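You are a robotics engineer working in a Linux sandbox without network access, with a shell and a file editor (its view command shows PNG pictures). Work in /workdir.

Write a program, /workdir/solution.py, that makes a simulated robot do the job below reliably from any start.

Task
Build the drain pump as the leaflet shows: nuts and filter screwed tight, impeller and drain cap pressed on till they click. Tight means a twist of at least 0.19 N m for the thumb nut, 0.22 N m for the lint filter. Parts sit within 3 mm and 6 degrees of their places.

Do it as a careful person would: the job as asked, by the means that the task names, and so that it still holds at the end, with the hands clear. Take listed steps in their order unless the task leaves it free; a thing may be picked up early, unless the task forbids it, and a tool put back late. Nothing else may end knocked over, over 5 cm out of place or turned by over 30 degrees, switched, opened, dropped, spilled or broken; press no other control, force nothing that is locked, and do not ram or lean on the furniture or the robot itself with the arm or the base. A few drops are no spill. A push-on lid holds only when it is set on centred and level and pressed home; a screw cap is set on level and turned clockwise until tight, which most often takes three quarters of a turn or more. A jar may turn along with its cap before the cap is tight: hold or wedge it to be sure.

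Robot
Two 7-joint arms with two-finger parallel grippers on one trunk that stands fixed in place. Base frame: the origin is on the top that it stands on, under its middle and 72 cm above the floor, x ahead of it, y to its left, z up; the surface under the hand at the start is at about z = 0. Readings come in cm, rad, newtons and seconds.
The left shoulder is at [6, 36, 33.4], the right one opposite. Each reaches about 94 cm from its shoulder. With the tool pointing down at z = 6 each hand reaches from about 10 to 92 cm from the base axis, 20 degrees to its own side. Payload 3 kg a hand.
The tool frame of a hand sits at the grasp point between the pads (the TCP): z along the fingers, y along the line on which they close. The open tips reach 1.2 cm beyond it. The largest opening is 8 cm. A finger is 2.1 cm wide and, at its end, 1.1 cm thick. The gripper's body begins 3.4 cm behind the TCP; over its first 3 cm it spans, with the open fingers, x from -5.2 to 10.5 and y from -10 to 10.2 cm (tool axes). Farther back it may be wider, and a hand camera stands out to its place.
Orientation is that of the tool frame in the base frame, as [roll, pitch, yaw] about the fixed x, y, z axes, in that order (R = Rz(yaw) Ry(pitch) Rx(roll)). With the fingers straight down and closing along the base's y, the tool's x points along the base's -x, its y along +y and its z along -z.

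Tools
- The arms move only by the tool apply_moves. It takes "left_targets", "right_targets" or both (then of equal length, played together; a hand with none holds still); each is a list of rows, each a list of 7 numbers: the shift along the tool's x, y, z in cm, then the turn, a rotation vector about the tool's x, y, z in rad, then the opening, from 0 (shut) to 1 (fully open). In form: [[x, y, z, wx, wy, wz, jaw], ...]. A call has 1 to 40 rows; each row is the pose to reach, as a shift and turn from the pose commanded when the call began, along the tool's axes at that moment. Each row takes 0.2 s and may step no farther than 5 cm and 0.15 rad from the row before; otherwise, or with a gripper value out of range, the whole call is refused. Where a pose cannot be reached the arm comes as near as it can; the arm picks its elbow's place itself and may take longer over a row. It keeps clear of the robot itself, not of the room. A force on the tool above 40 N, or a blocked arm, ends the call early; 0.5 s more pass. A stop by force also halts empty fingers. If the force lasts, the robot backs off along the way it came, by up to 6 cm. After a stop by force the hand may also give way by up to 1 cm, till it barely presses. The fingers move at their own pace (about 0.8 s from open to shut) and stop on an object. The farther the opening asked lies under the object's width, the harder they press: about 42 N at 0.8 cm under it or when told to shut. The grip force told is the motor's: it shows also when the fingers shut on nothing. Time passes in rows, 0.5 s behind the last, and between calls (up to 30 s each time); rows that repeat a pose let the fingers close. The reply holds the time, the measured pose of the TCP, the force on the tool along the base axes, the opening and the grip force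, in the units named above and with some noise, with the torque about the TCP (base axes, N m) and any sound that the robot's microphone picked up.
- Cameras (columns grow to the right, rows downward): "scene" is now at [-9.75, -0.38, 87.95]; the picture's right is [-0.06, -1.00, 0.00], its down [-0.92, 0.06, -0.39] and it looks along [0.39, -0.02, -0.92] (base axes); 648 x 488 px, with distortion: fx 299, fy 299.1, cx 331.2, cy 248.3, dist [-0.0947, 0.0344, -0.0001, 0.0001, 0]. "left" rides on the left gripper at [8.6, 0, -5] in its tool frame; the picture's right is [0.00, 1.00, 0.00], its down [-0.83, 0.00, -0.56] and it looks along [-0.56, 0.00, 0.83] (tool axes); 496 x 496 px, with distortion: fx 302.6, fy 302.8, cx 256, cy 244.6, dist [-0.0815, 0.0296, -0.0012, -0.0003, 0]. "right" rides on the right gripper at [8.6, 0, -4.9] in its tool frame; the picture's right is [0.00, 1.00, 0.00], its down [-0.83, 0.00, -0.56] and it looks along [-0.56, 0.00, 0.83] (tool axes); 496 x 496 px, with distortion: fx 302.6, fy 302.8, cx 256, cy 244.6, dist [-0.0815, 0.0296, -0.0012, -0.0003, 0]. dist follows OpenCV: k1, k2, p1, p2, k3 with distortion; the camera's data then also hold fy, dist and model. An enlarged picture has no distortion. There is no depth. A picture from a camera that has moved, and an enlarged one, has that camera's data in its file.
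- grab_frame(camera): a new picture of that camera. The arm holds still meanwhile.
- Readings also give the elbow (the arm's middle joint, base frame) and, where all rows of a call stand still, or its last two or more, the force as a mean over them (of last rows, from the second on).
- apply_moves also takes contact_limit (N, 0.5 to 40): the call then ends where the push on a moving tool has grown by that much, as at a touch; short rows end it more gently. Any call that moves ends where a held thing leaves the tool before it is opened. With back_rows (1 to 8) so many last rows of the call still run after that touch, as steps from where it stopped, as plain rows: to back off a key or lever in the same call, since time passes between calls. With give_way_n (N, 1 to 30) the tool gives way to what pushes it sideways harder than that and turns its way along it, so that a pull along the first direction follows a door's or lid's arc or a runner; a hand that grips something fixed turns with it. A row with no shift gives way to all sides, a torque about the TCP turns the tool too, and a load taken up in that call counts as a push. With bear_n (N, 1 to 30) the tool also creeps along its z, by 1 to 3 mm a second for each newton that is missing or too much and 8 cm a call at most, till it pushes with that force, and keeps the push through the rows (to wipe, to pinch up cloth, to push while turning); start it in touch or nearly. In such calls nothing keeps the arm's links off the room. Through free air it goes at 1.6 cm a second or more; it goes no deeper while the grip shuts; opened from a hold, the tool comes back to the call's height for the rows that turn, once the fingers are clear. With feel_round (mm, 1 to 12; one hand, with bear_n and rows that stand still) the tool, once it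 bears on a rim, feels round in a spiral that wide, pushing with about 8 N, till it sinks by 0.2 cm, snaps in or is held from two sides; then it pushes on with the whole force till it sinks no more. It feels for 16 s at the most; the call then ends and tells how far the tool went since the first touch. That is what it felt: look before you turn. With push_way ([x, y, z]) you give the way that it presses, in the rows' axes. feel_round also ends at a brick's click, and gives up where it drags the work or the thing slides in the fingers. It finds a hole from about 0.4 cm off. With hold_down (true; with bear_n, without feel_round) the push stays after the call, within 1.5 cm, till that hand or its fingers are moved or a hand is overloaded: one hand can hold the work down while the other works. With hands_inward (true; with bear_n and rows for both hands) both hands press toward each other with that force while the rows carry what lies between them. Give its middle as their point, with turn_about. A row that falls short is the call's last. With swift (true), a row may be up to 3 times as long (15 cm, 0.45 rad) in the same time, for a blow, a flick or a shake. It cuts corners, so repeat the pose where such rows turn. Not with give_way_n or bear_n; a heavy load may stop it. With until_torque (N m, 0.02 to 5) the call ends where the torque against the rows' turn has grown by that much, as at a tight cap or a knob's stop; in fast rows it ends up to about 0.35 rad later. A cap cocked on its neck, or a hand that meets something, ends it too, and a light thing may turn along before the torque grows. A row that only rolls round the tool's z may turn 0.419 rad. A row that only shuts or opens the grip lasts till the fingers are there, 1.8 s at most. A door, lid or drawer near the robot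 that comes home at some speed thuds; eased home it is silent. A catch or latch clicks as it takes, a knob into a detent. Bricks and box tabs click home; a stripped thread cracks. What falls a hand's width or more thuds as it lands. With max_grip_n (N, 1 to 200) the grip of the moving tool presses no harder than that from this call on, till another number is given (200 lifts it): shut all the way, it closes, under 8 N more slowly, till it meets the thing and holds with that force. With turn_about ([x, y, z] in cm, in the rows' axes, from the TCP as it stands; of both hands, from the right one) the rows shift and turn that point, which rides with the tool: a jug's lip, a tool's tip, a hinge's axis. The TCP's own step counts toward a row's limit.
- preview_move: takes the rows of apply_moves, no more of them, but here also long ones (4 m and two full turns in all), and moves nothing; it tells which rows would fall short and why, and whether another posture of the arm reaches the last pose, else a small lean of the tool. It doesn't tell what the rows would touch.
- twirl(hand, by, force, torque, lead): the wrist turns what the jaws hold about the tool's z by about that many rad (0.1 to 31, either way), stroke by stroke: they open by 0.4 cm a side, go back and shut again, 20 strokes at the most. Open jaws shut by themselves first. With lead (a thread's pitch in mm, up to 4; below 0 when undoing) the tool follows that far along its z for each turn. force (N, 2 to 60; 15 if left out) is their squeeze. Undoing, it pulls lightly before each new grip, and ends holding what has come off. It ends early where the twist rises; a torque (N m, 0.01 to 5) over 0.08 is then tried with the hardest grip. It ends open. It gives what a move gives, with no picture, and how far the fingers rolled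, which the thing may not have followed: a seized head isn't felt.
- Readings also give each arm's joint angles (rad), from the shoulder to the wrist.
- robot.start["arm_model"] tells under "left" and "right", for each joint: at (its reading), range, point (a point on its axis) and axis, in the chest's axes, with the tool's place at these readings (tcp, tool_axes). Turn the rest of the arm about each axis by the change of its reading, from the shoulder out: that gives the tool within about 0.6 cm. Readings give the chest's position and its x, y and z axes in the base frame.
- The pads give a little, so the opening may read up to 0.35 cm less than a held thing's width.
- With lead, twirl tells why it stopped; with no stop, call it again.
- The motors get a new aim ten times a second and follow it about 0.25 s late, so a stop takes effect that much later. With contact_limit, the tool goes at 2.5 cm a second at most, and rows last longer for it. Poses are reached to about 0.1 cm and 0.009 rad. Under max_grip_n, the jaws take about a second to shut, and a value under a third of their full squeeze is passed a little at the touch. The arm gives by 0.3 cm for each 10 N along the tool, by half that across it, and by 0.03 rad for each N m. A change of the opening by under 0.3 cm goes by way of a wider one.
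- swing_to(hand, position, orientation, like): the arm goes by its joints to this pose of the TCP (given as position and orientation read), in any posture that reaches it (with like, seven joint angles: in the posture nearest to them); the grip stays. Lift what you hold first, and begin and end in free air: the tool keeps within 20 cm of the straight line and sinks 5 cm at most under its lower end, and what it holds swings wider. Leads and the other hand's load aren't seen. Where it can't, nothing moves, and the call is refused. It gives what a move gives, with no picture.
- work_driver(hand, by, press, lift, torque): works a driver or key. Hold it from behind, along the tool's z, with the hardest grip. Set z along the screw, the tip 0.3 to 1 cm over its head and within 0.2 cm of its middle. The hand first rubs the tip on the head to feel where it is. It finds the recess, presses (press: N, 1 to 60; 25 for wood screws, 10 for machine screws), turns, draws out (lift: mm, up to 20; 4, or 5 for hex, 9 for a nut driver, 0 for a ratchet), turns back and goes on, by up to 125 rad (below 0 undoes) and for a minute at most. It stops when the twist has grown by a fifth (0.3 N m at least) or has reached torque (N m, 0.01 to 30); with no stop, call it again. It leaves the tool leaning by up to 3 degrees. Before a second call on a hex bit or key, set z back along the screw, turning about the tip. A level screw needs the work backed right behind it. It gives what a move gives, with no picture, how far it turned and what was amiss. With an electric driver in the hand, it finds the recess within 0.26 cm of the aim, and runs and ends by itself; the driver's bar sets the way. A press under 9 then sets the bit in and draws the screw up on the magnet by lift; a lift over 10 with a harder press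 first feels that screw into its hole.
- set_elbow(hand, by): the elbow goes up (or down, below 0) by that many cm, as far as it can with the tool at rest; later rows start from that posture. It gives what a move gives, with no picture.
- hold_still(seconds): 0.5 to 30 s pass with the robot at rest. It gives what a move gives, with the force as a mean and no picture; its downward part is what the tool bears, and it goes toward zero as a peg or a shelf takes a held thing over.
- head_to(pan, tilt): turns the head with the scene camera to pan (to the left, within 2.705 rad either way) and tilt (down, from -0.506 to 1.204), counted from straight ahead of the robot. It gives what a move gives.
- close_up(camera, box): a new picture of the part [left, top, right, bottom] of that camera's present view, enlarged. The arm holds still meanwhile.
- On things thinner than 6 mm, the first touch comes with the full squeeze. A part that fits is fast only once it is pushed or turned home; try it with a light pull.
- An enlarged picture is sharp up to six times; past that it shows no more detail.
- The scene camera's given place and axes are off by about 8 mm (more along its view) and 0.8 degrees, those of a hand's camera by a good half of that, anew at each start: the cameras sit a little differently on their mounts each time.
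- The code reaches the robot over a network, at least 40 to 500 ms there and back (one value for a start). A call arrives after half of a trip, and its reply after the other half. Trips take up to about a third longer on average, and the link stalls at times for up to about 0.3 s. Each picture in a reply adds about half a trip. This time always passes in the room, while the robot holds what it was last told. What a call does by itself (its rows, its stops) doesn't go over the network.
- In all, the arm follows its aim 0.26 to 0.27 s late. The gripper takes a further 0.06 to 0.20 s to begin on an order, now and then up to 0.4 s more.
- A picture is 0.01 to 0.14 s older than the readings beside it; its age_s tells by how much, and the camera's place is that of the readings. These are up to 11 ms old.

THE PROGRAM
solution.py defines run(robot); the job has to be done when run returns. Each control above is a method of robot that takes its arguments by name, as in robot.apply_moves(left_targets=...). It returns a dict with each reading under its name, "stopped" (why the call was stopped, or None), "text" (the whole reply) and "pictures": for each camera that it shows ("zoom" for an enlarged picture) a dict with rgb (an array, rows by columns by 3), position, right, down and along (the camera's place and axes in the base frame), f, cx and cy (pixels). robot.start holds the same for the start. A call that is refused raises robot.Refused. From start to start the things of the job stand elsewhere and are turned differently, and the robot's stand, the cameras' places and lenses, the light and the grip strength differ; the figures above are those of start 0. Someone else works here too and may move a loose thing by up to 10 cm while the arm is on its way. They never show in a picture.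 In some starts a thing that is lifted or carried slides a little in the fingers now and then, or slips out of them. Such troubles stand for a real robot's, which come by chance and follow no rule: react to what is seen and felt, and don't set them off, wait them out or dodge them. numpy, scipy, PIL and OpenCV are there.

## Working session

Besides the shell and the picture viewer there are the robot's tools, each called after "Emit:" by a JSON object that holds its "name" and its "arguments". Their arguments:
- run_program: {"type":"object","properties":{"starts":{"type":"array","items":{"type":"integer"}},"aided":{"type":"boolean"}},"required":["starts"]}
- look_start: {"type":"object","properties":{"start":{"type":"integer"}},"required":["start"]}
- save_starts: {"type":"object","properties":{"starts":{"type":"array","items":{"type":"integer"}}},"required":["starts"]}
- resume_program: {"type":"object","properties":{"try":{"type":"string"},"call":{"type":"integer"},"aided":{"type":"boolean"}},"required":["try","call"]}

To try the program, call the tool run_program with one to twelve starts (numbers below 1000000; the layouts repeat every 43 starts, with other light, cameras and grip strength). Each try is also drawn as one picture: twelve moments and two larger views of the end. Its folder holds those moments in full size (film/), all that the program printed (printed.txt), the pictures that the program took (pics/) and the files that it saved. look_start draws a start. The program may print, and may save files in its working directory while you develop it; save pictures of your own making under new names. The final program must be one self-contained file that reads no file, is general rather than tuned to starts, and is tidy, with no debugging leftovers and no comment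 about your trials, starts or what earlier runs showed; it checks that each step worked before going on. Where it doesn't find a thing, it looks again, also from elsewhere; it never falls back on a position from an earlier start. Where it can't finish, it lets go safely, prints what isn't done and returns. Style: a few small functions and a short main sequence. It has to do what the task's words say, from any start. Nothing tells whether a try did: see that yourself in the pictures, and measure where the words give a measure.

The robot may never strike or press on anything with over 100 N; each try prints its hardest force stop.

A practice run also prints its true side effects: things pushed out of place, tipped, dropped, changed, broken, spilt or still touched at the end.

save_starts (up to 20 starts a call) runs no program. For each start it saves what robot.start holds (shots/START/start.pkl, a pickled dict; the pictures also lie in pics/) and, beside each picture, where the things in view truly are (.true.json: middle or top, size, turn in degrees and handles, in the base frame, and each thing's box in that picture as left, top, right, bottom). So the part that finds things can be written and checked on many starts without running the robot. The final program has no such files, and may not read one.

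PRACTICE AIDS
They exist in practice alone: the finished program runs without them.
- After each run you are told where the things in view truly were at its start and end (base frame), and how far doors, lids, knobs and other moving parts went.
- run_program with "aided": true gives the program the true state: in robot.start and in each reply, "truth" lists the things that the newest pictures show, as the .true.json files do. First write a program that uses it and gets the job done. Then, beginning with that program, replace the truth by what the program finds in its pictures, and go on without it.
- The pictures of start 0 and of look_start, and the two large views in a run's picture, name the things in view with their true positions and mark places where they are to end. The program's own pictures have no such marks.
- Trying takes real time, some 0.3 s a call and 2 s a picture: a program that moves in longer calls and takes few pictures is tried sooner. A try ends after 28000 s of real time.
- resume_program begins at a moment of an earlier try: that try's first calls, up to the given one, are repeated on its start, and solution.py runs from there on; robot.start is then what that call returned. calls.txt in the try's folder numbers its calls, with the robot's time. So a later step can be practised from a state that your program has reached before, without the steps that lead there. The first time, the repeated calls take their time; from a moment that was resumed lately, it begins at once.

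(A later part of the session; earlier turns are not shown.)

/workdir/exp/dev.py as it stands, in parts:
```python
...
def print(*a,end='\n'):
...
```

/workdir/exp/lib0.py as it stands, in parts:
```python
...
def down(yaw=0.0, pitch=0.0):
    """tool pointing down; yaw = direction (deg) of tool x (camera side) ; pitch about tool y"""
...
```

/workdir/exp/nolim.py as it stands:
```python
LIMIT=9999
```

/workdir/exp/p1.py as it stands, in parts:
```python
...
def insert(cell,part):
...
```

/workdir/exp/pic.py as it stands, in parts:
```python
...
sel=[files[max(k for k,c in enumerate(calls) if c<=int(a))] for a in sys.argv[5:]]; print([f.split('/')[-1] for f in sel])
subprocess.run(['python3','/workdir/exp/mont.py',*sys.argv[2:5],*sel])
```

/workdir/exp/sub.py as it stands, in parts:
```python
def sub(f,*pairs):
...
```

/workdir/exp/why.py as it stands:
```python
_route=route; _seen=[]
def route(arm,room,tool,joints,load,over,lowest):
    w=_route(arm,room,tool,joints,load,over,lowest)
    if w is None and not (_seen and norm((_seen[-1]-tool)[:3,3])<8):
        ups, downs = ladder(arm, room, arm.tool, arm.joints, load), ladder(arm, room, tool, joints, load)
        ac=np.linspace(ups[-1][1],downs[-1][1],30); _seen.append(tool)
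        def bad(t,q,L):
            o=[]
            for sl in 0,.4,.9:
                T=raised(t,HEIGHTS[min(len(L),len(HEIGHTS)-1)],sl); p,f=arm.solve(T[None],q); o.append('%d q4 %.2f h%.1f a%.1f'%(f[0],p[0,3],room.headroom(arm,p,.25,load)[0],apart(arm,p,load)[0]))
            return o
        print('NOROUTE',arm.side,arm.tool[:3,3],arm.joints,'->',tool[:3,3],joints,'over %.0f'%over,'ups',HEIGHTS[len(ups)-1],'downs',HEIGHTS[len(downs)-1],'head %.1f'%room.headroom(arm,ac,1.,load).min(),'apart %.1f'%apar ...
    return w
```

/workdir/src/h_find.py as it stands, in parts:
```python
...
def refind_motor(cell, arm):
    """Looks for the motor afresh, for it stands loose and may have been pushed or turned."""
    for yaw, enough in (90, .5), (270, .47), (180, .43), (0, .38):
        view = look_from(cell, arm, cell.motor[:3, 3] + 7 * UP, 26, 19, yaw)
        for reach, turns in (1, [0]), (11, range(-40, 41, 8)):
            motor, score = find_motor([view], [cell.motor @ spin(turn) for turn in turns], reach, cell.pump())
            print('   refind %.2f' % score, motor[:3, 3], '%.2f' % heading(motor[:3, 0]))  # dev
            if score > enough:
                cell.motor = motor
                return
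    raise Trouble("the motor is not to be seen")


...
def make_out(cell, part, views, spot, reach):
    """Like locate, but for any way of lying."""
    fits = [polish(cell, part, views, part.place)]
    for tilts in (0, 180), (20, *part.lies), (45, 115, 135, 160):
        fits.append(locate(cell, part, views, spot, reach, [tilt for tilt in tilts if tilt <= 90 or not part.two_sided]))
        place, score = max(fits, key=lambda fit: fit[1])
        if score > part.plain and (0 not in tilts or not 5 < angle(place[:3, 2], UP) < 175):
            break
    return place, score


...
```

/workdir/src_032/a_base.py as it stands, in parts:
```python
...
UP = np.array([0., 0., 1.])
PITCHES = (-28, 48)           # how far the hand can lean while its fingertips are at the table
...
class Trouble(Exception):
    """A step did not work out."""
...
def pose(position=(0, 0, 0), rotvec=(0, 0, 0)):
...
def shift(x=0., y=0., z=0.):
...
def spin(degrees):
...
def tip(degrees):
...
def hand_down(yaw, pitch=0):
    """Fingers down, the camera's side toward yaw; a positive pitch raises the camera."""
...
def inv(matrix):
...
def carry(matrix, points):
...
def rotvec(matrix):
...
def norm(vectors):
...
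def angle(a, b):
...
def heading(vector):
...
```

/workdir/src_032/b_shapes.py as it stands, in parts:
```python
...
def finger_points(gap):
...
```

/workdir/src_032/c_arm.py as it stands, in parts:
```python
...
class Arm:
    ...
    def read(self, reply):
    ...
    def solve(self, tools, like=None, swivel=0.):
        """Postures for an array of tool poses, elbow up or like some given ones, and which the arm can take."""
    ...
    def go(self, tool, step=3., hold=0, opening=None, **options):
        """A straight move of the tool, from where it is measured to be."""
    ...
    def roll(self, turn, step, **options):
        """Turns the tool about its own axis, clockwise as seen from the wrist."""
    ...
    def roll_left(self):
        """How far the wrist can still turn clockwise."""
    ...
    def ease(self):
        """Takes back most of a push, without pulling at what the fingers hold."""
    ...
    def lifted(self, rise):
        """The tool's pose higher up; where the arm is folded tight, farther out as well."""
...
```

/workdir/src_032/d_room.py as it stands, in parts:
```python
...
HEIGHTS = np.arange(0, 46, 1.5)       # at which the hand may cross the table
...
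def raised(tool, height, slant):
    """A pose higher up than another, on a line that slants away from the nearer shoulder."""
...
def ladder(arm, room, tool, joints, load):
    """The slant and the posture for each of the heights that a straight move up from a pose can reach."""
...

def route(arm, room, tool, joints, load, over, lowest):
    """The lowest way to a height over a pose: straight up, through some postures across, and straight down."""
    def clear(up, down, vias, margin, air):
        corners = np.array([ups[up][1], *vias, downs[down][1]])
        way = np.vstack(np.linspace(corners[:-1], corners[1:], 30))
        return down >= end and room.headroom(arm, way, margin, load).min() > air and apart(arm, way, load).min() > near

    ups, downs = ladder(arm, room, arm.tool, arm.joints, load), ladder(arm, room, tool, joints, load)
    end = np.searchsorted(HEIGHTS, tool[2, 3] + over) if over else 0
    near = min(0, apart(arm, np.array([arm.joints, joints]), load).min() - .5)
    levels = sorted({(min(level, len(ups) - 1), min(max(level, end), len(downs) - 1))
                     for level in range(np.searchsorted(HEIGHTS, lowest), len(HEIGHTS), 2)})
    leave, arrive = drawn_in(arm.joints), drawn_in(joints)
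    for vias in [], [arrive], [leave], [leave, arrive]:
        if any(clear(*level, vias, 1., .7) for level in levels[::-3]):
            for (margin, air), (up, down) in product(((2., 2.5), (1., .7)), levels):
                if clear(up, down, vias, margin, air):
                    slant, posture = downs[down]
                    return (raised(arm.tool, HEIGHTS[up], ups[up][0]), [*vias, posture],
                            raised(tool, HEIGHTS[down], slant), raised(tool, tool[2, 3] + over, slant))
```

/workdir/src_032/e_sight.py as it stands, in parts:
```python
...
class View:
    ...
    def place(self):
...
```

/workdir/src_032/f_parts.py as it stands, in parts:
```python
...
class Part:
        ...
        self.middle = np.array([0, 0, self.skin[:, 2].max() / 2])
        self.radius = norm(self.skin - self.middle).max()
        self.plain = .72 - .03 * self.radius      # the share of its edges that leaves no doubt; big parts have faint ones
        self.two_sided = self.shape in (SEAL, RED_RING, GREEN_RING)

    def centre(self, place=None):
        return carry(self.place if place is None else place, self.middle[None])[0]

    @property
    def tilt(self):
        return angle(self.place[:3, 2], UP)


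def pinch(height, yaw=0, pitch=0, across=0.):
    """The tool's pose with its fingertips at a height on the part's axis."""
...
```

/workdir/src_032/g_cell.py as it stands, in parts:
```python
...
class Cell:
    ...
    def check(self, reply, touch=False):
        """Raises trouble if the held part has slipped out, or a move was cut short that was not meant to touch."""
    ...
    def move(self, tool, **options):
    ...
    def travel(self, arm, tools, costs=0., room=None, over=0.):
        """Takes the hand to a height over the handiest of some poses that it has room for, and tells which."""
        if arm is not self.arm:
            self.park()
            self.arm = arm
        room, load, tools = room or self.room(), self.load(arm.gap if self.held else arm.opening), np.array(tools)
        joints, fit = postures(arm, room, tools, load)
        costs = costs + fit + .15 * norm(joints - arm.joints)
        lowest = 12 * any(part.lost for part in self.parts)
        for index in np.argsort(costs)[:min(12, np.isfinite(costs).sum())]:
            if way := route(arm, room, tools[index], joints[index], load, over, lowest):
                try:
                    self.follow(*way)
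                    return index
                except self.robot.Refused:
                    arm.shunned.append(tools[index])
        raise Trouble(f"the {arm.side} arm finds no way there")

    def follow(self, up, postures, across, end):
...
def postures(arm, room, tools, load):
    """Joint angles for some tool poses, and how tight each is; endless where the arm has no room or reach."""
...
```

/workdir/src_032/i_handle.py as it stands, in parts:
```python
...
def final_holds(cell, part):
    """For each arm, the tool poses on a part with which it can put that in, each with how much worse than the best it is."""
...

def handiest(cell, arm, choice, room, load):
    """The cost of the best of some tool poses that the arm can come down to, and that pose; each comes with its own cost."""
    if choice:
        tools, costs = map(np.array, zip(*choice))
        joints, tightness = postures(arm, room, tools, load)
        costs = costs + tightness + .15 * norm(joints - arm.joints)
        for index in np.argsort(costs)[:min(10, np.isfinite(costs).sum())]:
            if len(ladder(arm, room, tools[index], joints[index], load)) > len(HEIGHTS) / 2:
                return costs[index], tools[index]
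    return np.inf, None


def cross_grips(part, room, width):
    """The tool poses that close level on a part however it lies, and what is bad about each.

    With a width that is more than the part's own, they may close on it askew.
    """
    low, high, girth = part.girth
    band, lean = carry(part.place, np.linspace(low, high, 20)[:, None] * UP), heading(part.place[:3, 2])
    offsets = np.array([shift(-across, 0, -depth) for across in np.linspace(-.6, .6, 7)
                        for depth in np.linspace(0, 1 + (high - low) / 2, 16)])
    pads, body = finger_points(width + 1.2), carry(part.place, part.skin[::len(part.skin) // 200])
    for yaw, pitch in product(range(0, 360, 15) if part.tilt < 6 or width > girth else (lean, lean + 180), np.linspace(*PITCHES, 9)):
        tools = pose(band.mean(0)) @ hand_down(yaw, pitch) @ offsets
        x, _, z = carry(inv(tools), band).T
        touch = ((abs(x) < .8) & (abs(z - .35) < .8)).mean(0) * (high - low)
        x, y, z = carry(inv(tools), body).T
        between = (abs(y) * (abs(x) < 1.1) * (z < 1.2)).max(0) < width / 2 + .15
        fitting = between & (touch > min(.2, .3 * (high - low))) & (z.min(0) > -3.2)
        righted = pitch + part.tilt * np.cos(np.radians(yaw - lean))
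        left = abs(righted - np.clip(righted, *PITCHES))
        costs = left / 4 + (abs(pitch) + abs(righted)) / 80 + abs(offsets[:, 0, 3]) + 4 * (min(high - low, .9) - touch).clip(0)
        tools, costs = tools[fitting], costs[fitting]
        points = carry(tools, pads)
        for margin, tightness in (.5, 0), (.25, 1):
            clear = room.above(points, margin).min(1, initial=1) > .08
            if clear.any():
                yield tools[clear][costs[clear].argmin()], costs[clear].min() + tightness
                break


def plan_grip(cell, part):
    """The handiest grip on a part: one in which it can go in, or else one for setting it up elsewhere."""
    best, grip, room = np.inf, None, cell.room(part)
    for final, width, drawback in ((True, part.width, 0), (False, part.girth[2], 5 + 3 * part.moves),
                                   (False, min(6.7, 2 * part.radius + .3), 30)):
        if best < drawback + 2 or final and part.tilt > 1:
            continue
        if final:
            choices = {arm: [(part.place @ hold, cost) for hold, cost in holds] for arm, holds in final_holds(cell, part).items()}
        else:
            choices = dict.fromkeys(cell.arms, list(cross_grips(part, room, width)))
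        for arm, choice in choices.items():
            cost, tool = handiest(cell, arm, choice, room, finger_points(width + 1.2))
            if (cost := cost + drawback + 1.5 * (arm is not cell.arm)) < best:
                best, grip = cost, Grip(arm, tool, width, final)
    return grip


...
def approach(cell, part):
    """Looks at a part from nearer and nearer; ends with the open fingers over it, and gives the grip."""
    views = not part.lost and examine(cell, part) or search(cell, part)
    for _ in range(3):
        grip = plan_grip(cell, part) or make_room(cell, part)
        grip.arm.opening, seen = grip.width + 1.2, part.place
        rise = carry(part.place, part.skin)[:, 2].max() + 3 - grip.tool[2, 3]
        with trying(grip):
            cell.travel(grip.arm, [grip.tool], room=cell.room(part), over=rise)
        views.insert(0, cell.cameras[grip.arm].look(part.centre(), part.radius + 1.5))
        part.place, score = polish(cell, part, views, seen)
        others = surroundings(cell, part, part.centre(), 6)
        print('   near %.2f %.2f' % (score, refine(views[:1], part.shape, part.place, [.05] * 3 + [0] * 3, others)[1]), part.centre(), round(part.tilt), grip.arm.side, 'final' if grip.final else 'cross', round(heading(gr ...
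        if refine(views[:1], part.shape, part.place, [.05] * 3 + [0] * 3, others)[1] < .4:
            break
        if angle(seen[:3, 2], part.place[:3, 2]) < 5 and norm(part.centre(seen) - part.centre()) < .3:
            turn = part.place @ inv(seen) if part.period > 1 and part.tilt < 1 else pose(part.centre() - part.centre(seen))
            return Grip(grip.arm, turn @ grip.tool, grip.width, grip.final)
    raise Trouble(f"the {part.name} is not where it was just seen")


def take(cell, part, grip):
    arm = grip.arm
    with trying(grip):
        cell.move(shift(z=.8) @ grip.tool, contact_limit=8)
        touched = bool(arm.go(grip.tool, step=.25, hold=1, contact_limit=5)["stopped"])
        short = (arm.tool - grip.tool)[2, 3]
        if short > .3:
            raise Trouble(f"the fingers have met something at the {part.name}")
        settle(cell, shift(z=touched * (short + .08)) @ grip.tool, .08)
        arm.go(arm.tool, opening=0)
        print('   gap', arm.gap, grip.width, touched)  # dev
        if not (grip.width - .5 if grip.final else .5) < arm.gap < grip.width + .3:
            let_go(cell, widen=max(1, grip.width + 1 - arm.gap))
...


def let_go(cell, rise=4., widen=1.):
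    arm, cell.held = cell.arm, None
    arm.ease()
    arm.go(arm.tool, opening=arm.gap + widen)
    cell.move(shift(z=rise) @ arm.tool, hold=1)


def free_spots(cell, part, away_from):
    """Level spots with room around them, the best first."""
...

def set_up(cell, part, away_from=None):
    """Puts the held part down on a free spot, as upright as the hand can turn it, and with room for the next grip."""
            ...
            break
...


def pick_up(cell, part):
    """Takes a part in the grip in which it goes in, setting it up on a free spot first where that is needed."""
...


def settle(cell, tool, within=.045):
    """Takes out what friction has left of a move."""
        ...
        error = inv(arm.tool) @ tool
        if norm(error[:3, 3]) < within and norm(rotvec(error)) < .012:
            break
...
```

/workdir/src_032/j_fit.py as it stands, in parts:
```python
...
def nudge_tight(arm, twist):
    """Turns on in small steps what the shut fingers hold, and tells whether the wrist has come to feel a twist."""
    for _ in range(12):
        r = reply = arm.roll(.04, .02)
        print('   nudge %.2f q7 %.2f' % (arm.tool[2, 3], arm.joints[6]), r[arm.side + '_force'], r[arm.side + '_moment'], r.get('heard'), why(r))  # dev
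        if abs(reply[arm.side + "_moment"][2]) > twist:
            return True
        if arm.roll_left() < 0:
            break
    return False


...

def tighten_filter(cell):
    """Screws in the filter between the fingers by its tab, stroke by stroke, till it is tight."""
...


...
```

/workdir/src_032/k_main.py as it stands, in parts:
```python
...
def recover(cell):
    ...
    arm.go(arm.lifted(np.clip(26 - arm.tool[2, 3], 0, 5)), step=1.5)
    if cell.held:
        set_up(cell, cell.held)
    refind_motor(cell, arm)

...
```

View /tmp/m.png

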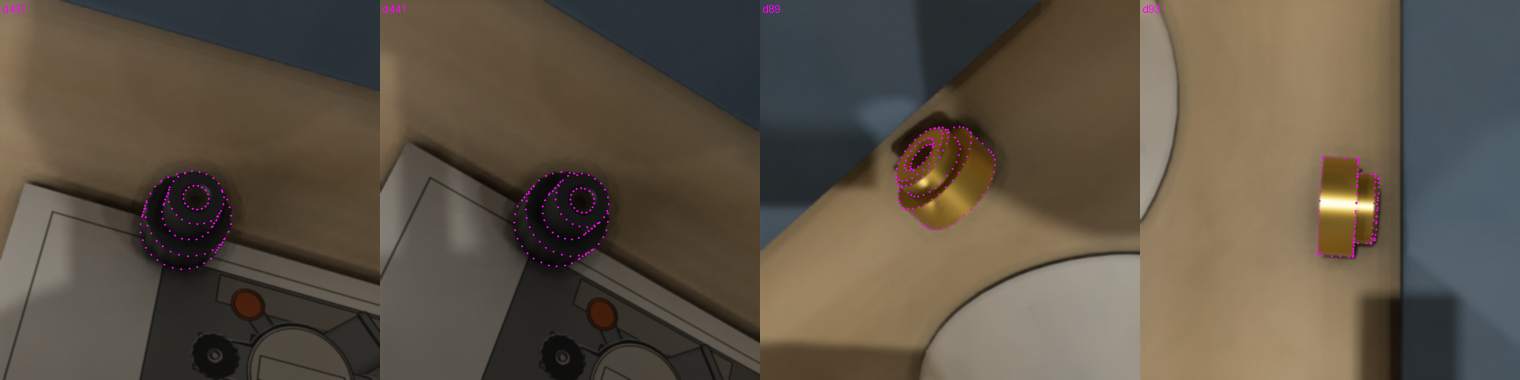

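```bash
cd /workdir && for r in 86 95 105; do grep -B1 -A8 "nudge" runs/032_start$r/out.txt | grep "nudge\|sits\|guide" | cut -c1-100 | tail -9; echo; done; cat > /tmp/e.py <<'E'
import sys; sys.path.insert(0,'/workdir/exp')
from sub import sub
sub('h_find.py',
('''        place, score = max(fits, key=lambda fit: fit[1])
        if score > part.plain and (0''','''        place, score = max(fits, key=lambda fit: fit[1] + .03 * (abs(fit[0][2, 2]) > .999))
        if score > part.plain and (0'''),
('''        for reach, turns in (1, [0]), (11, range(-40, 41, 8)):''','''        for reach, turns in (1, [0]), (11, range(-40, 41, 8)), (4, range(0, 360, 9)):'''))
sub('d_room.py',
('''def route(arm, room, tool, joints, load, over, lowest):
    """The lowest way to a height over a pose: straight up, through some postures across, and straight down."""''',
'''def route(arm, room, tool, joints, load, lowest):
    """The lowest way to a pose: straight up, through some postures across, and straight down."""'''),
("return down >= end and room.headroom","return room.headroom"),
("    end = np.searchsorted(HEIGHTS, tool[2, 3] + over) if over else 0\n",""),
("min(max(level, end), len(downs) - 1))","min(level, len(downs) - 1))"),
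('''                    return (raised(arm.tool, HEIGHTS[up], ups[up][0]), [*vias, posture],
                            raised(tool, HEIGHTS[down], slant), raised(tool, tool[2, 3] + over, slant))''',
'''                    return raised(arm.tool, HEIGHTS[up], ups[up][0]), [*vias, posture], raised(tool, HEIGHTS[down], slant)'''))
sub('g_cell.py',
('''            if way := route(arm, room, tools[index], joints[index], load, over, lowest):
                try:
                    self.follow(*way)''','''            goal = shift(z=over) @ tools[index]
            if way := route(arm, room, goal, arm.solve(goal[None], joints[index])[0][0], load, lowest):
                try:
                    self.follow(*way, goal)'''))
sub('i_handle.py',
('''def handiest(cell, arm, choice, room, load):
    """The cost of the best of some tool poses that the arm can come down to, and that pose; each comes with its own cost."""''',
'''def handiest(arm, choice, room, load, top):
    """The cost of the best of some tool poses, and that pose; each comes with its own cost.

    The arm must be able to come down to it, and from the top height on without a slant.
    """'''),
('''            if len(ladder(arm, room, tools[index], joints[index], load)) > len(HEIGHTS) / 2:''',
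'''            slants = [slant for slant, _ in ladder(arm, room, tools[index], joints[index], load)]
            if len(slants) > len(HEIGHTS) / 2 and not any(slants[:np.searchsorted(HEIGHTS, top) + 1]):'''),
('''def cross_grips(part, room, width):''','''def righting(axis):
    """The hand's pitch that best stands up an axis given in the tool frame, and the tilt that is left then."""
    pitch = np.clip(np.degrees(np.arctan2(axis[0], -axis[2])), *PITCHES)
    return pitch, angle(hand_down(0, pitch)[:3, :3] @ axis, UP)


def cross_grips(part, room, width):'''),
('''    for yaw, pitch in product(range(0, 360, 15) if part.tilt < 6 or width > girth else (lean, lean + 180), np.linspace(*PITCHES, 9)):''',
'''    yaws = (lean, lean + 180) if 6 < part.tilt < 174 and width == girth else range(0, 360, 15)
    for yaw, pitch in product(yaws, np.linspace(*PITCHES, 9)):'''),
("(z.min(0) > -3.2)","(z.min(0) > -2.8)"),
('''        righted = pitch + part.tilt * np.cos(np.radians(yaw - lean))
        left = abs(righted - np.clip(righted, *PITCHES))
''','''        righted, left = righting(part.place[:3, 2] @ tools[0, :3, :3])
'''),
("handiest(cell, arm, choice, room, finger_points(width + 1.2))","handiest(arm, choice, room, finger_points(width + 1.2), part.top + 3)"),
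('''        rise = carry(part.place, part.skin)[:, 2].max() + 3 - grip.tool[2, 3]
''',''),
("room=cell.room(part), over=rise)","room=cell.room(part), over=part.top + 3 - grip.tool[2, 3])"),
('''            turn = part.place @ inv(seen) if part.period > 1 and part.tilt < 1 else pose(part.centre() - part.centre(seen))
''','''            slid = np.maximum(part.centre() - part.centre(seen), (-1, -1, 0))
            turn = part.place @ inv(seen) if part.period > 1 and part.tilt < 1 else pose(slid)
'''),
('''        touched = bool(arm.go(grip.tool, step=.25, hold=1, contact_limit=5)["stopped"])''',
'''        touched = bool(arm.go(grip.tool, step=.25, hold=1, contact_limit=5)["stopped"]) or arm.push > 2.2'''),
('''        settle(cell, shift(z=touched * (short + .08)) @ grip.tool, .08)
''','''        settle(cell, shift(z=touched * (short + .08)) @ grip.tool, .08)
        arm.ease()
'''),
('''        if norm(error[:3, 3]) < within and norm(rotvec(error)) < .012:''','''        if norm(error[:3, 3]) < within and norm(rotvec(error)) < .012 or arm.push > 6:'''))
s=open('/workdir/src/i_handle.py').read()
a=s.index('def set_up('); b=s.index('def pick_up(')
s=s[:a]+'''def retaking(arm, room, places, holds, width):
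    """For each of some places of a part, the cost of the best of some holds on it."""
    tools, costs = map(np.array, zip(*holds or [(np.eye(4), np.inf)]))
    tightness = postures(arm, room, (places[:, None] @ tools).reshape(-1, 4, 4), finger_points(width + 1.2))[1]
    return (tightness.reshape(len(places), -1) + costs).min(1).clip(0, 30)


def set_up(cell, part, away_from=None):
    """Puts the held part down on a free spot, as upright as the hand can turn it, and with room for the next grip."""
    arm, (pitch, left) = cell.arm, righting(cell.in_hand[:3, 2])
    room, load, holds, plans = cell.room(), cell.load(arm.gap + 1), final_holds(cell, part), []
    turned = np.array([hand_down(yaw, pitch) for yaw in range(0, 360, 15)])
    offsets = [pose((*-part.centre(tool @ cell.in_hand)[:2], .1 - carry(tool, load)[:, 2].min())) for tool in turned]
    upright = np.array([spin(heading((tool @ cell.in_hand)[:3, 0])) for tool in turned[:None if part.period > 1 else 1]])
    for spot in free_spots(cell, part, away_from)[:75:3]:
        tools = pose(spot) @ offsets @ turned
        costs = np.min([retaking(other, room, pose(spot) @ upright, holds[other], part.width) for other in cell.arms], 0)
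        if left > 10:
            costs = costs + retaking(arm, room, pose(spot + 1.5 * UP) @ turned, [(tip(sum(PITCHES) - 2 * pitch), 0)], part.girth[2])
        cost = handiest(arm, list(zip(tools, costs + np.zeros(len(tools)))), room, load, tools[0, 2, 3] + 3)[0]
        if cost < np.inf:
            plans.append((cost + .1 * len(plans), tools, costs))
        if cost < 2 + .3 * len(plans):
            break
    if not plans:
        raise Trouble(f"there is no free spot for the {part.name}")
    _, tools, costs = min(plans, key=lambda plan: plan[0])
    tool = tools[cell.travel(arm, tools, costs, room, over=2.5)]
    arm.go(shift(z=-.15) @ tool, step=.4, hold=1, contact_limit=3)
    part.place, part.moves = arm.tool @ cell.in_hand, part.moves + 1
    print('   set up', part.centre(), round(part.tilt), '%.2f' % (arm.tool - tool)[2, 3])  # dev
    let_go(cell)


'''+s[b:]
open('/workdir/src/i_handle.py','w').write(s)
sub('f_parts.py',('''    @property
    def tilt(self):''','''    @property
    def top(self):
        return carry(self.place, self.skin)[:, 2].max()

    @property
    def tilt(self):'''))
sub('j_fit.py',
('''    for _ in range(12):
        r = reply = arm.roll(.04, .02)''','''    for _ in range(14):
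        r = reply = arm.roll(.03, .02)'''),
('''        if abs(reply[arm.side + "_moment"][2]) > twist:
            return True
        if arm.roll_left() < 0:
            break
    return False
''','''        felt = abs(reply[arm.side + "_moment"][2])
        if felt > twist or arm.roll_left() < 0:
            break
    return felt > .85 * twist
'''),
('''def tighten_filter(cell):''','''def regrip(cell):
    """Lets go of the filter's tab, turns back by half a turn above it, and takes it again."""
    arm = cell.arm
    arm.ease()
    over = shift(z=3) @ arm.tool
    arm.go(arm.tool, opening=3.2)
    cell.move(over)
    cell.check(arm.roll(-np.pi, .4))
    cell.move(over @ spin(180), hold=1)
    cell.move(shift(z=-3) @ over @ spin(180), step=.5, hold=1, contact_limit=5)
    settle(cell, shift(z=-3) @ over @ spin(180), .08)
    arm.go(arm.tool, opening=0)


def tighten_filter(cell):'''),
('''            arm.ease()
            arm.go(arm.tool, opening=5.3)
            arm.roll(-3.14, .4)
            arm.go(arm.tool, opening=0)
            print('   gap', arm.gap)  # dev
''','''            regrip(cell)
            print('   gap', arm.gap)  # dev
        if not .9 < arm.gap < 1.5:
            break
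'''))
sub('k_main.py',
('''    if cell.held:
        set_up(cell, cell.held)
''','''    if arm.tool[0, 3] > 44:
        arm.go(arm.lifted(max(0, 24 - arm.tool[2, 3])))
        arm.go(shift(44 - arm.tool[0, 3]) @ arm.tool, contact_limit=10)
    if cell.held:
        set_up(cell, cell.held)
'''))
E
python3 /tmp/e.py; sed -i 's/def route(arm,room,tool,joints,load,over,lowest)/def route(arm,room,tool,joints,load,lowest)/; s/_route(arm,room,tool,joints,load,over,lowest)/_route(arm,room,tool,joints,load,lowest)/; s/.over %.0f.%over,//' exp/why.py; sed -n '/^def fasten/,/^def check_nut/p' src/j_fit.py | head -3
```

```text
444    nudge 17.72 q7 -0.88 [-5.2, 3.3, 0.8] [0.01, -0.06, 0.26] None 
445    nudge 17.72 q7 -0.92 [-3.5, -0.1, 0.6] [-0.05, -0.14, 0.3] None 
473    motor 0.53 [-0.02  0.12 -0.  ] -0.66  guide 0.59 [-0.03  0.02  6.6 ] 
556    nudge 19.36 q7 -3.18 [-0.4, -0.5, 0.1] [0.01, -0.02, 0.3] None 
557    nudge 19.36 q7 -3.21 [-0.8, 0.4, 3.5] [0.02, 0.03, 0.28] None 
558    nudge 19.36 q7 -3.25 [-0.1, -0.4, -0.5] [0.02, 0.01, 0.52] None 
562    motor 0.58 [-0.01 -0.24 -0.  ] 0.29  sits 0.66 [ 0.    0.02 10.86] t0.4

475    nudge 17.69 q7 0.99 [1.5, -4.2, -0.2] [0.0, -0.02, 0.2] None 
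476    nudge 17.69 q7 0.95 [3.2, -3.6, -0.4] [-0.04, 0.01, 0.08] None 
477    nudge 17.69 q7 0.90 [2.7, -3.7, 0.6] [0.0, -0.01, 0.06] None 
478    nudge 17.68 q7 0.87 [2.4, -2.5, 2.1] [-0.11, -0.01, 0.08] None 
479    nudge 17.68 q7 0.83 [1.3, -3.1, -0.2] [-0.17, -0.03, 0.02] None 
480    nudge 17.68 q7 0.79 [0.3, -4.7, 0.0] [-0.07, 0.09, 0.02] None 
573    nudge 18.56 q7 -2.83 [-0.3, 0.5, -0.2] [-0.04, 0.01, 0.21] None 
574    nudge 18.55 q7 -2.87 [-0.3, -0.1, 0.6] [0.04, 0.21, 0.36] None 
578    motor 0.62 [ 0.06 -0.05  0.  ] -2.48  sits 0.68 [ 0.01 -0.01 10.88] t0.6

572    nudge 17.63 q7 -2.99 [7.3, -1.5, -0.6] [-0.03, -0.03, 0.08] None 
573    nudge 17.63 q7 -2.95 [6.0, -1.3, -0.7] [0.03, -0.02, 0.07] None 
574    nudge 17.63 q7 -2.92 [5.0, -1.9, -0.5] [-0.07, -0.09, 0.11] None 
575    nudge 17.64 q7 -2.87 [7.6, -0.7, 0.3] [-0.01, 0.0, 0.15] None 
576    nudge 17.63 q7 -2.84 [7.3, -1.3, 1.2] [0.01, -0.04, 0.19] None 
577    nudge 17.65 q7 -2.80 [7.5, -1.3, -0.4] [-0.01, -0.05, 0.34] None 
696    nudge 18.21 q7 0.06 [-0.9, 3.1, 0.0] [-0.08, -0.09, 0.24] None 
697    nudge 18.21 q7 0.09 [-0.7, 2.1, 0.3] [-0.05, -0.05, 0.38] None 
704 sits 0.68 [ 0.05  0.01 10.86] t0.4

def fasten(cell, part):
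    """Screws or presses home a part that the fingers are at, if it needs that, and lets go.  Tells if it is fast."""
    if part.shape is NUT:
```

```bash
cd /workdir && for r in 95 105 90 86; do awk '/# .* left nut in/,/green seal t/' runs/032_start$r/out.txt | grep "nudge\|sits\|twirl" | cut -c1-120 | grep -v "twirl.*None $"; echo; done
```

```text
341    twirl 17.42 9.285 5 3.77 None the twist at the wrist rose to the torque asked for
345    motor 0.58 [-0.05  0.05  0.  ] -0.48  sits 0.73 [ 0.02  4.59 14.12] t0.5
428    twirl 17.68 10.263 6 3.74 None it turns too hard, or the strokes slip, at about 0.19 N m
432    motor 0.65 [0.04 0.01 0.  ] -0.58  sits 0.67 [ 0.16 -4.62 14.4 ] t0.4
437    motor 0.63 [-0.01  0.01  0.  ] -0.63  sits 0.63 [ 0.02 -4.64 14.16] t0.7
450    twirl 18.03 4.136 4 3.76 None the twist at the wrist rose to the torque asked for
454    motor 0.63 [-0.13 -0.05  0.  ] -1.67  sits 0.62 [ 0.25 -4.56 14.4 ] t0.6
459    motor 0.59 [-0.01 -0.   -0.  ] -1.87  sits 0.64 [ 0.04 -4.59 14.12] t0.3
469    nudge 17.70 q7 1.24 [0.0, -2.7, 0.8] [0.12, 0.0, 0.19] None 
470    nudge 17.69 q7 1.20 [0.2, -2.3, -0.3] [0.19, -0.02, 0.21] None 
471    nudge 17.68 q7 1.15 [0.0, 0.2, 0.4] [-0.05, -0.06, 0.26] None 
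472    nudge 17.68 q7 1.11 [-0.1, 1.9, 3.0] [0.06, -0.04, 0.24] None 
473    nudge 17.68 q7 1.07 [0.8, -3.2, -0.7] [0.01, -0.03, 0.23] None 
474    nudge 17.69 q7 1.03 [3.3, -3.7, 0.5] [0.02, -0.03, 0.15] None 
475    nudge 17.69 q7 0.99 [1.5, -4.2, -0.2] [0.0, -0.02, 0.2] None 
476    nudge 17.69 q7 0.95 [3.2, -3.6, -0.4] [-0.04, 0.01, 0.08] None 
477    nudge 17.69 q7 0.90 [2.7, -3.7, 0.6] [0.0, -0.01, 0.06] None 
478    nudge 17.68 q7 0.87 [2.4, -2.5, 2.1] [-0.11, -0.01, 0.08] None 
479    nudge 17.68 q7 0.83 [1.3, -3.1, -0.2] [-0.17, -0.03, 0.02] None 
480    nudge 17.68 q7 0.79 [0.3, -4.7, 0.0] [-0.07, 0.09, 0.02] None 
483    twirl 17.47 3.857 5 3.83 None the twist at the wrist rose to the torque asked for

493    twirl 17.47 2.618 3 3.75 None it turns too hard, or the strokes slip, at about 0.24 N m
497    motor 0.54 [-0.13  0.17 -0.  ] 0.92  sits 0.69 [-0.03  4.6  14.02] t0.8
504    twirl 17.55 7.138 5 3.86 None the twist at the wrist rose to the torque asked for
508    motor 0.43 [-0.05  0.06  0.  ] 0.65  sits 0.68 [-0.03  4.57 14.17] t0.2
536    twirl 17.56 7.313 7 3.79 None it turns too hard, or the strokes slip, at about 0.21 N m
540    motor 0.53 [-0.04 -0.08 -0.  ] 0.65  sits 0.70 [-0.   -4.57 14.16] t0.3
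552    twirl 17.98 9.617 8 5.76 None the twist at the wrist rose to the torque asked for
559 sits 0.70 [ 0.04 -4.57 14.15] t0.3
566    nudge 17.65 q7 -3.22 [7.5, -1.1, -0.1] [-0.01, -0.09, 0.23] None 
567    nudge 17.65 q7 -3.19 [6.8, 1.3, 0.4] [0.03, -0.03, 0.17] None 
568    nudge 17.65 q7 -3.15 [6.5, 1.6, 0.6] [0.01, -0.15, 0.11] None 
569    nudge 17.65 q7 -3.10 [6.8, -0.7, 0.1] [0.02, -0.02, 0.15] None 
570    nudge 17.65 q7 -3.06 [7.1, 1.4, 1.3] [0.06, 0.01, 0.14] None 
571    nudge 17.62 q7 -3.03 [5.6, -1.8, 1.4] [0.0, 0.0, 0.07] None 
572    nudge 17.63 q7 -2.99 [7.3, -1.5, -0.6] [-0.03, -0.03, 0.08] None 
573    nudge 17.63 q7 -2.95 [6.0, -1.3, -0.7] [0.03, -0.02, 0.07] None 
574    nudge 17.63 q7 -2.92 [5.0, -1.9, -0.5] [-0.07, -0.09, 0.11] None 
575    nudge 17.64 q7 -2.87 [7.6, -0.7, 0.3] [-0.01, 0.0, 0.15] None 
576    nudge 17.63 q7 -2.84 [7.3, -1.3, 1.2] [0.01, -0.04, 0.19] None 
577    nudge 17.65 q7 -2.80 [7.5, -1.3, -0.4] [-0.01, -0.05, 0.34] None 

368    twirl 17.40 5.952 4 3.8 None the twist at the wrist rose to the torque asked for
372    motor 0.62 [-0.08  0.05  0.  ] -0.31  sits 0.75 [ 0.05  4.56 14.12] t0.4
415    twirl 17.47 5.655 6 3.87 None the twist at the wrist rose to the torque asked for
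422 sits 0.69 [ 0.   -4.62 14.08] t0.4
430    nudge 17.61 q7 -3.15 [-3.3, 0.0, 1.5] [0.06, 0.12, 0.23] None 
431    nudge 17.60 q7 -3.11 [-4.1, 0.8, 0.5] [-0.04, 0.01, 0.3] None 

390    twirl 17.47 3.386 4 3.8 None the twist at the wrist rose to the torque asked for
394    motor 0.65 [-0.02 -0.03  0.  ] 0.15  sits 0.75 [ 0.03  4.58 14.19] t0.2
428    twirl 17.50 8.919 8 3.84 None the twist at the wrist rose to the torque asked for
432    motor 0.56 [-0.11 -0.08  0.  ] -0.56  sits 0.69 [ 0.06 -4.62 14.13] t0.5
444    nudge 17.72 q7 -0.88 [-5.2, 3.3, 0.8] [0.01, -0.06, 0.26] None 
445    nudge 17.72 q7 -0.92 [-3.5, -0.1, 0.6] [-0.05, -0.14, 0.3] None 
```

```bash
cd /workdir; ls; wc -l src/*.py; cat mk.sh; cat fk.sh
```

```text
exp
fk.sh
log.pkl
mk.sh
pics
runs
shots
solution.py
src
src_029
src_030
src_032
start0
   77 src/a_base.py
  172 src/b_shapes.py
  119 src/c_arm.py
   90 src/d_room.py
  186 src/e_sight.py
   74 src/f_parts.py
  132 src/g_cell.py
  234 src/h_find.py
  269 src/i_handle.py
  215 src/j_fit.py
   60 src/k_main.py
 1628 total
#!/bin/sh
# mk.sh [files between the source and the dev harness]
cd /workdir; cat src/[a-y]_*.py "$@" exp/dev.py > solution.py
#!/bin/sh
# fk.sh "layouts A" "layouts B"
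cd /workdir; ./mk.sh exp/nolim.py; export OMP_NUM_THREADS=1
python3 exp/fk2.py $1 > /tmp/f1.txt 2>&1 &
python3 exp/fk2.py $2 > /tmp/f2.txt 2>&1; wait
cat /tmp/f1.txt /tmp/f2.txt | sed 's/^[0-9]* //' | uniq -c | cut -c1-200 | head -${3:-60}
```

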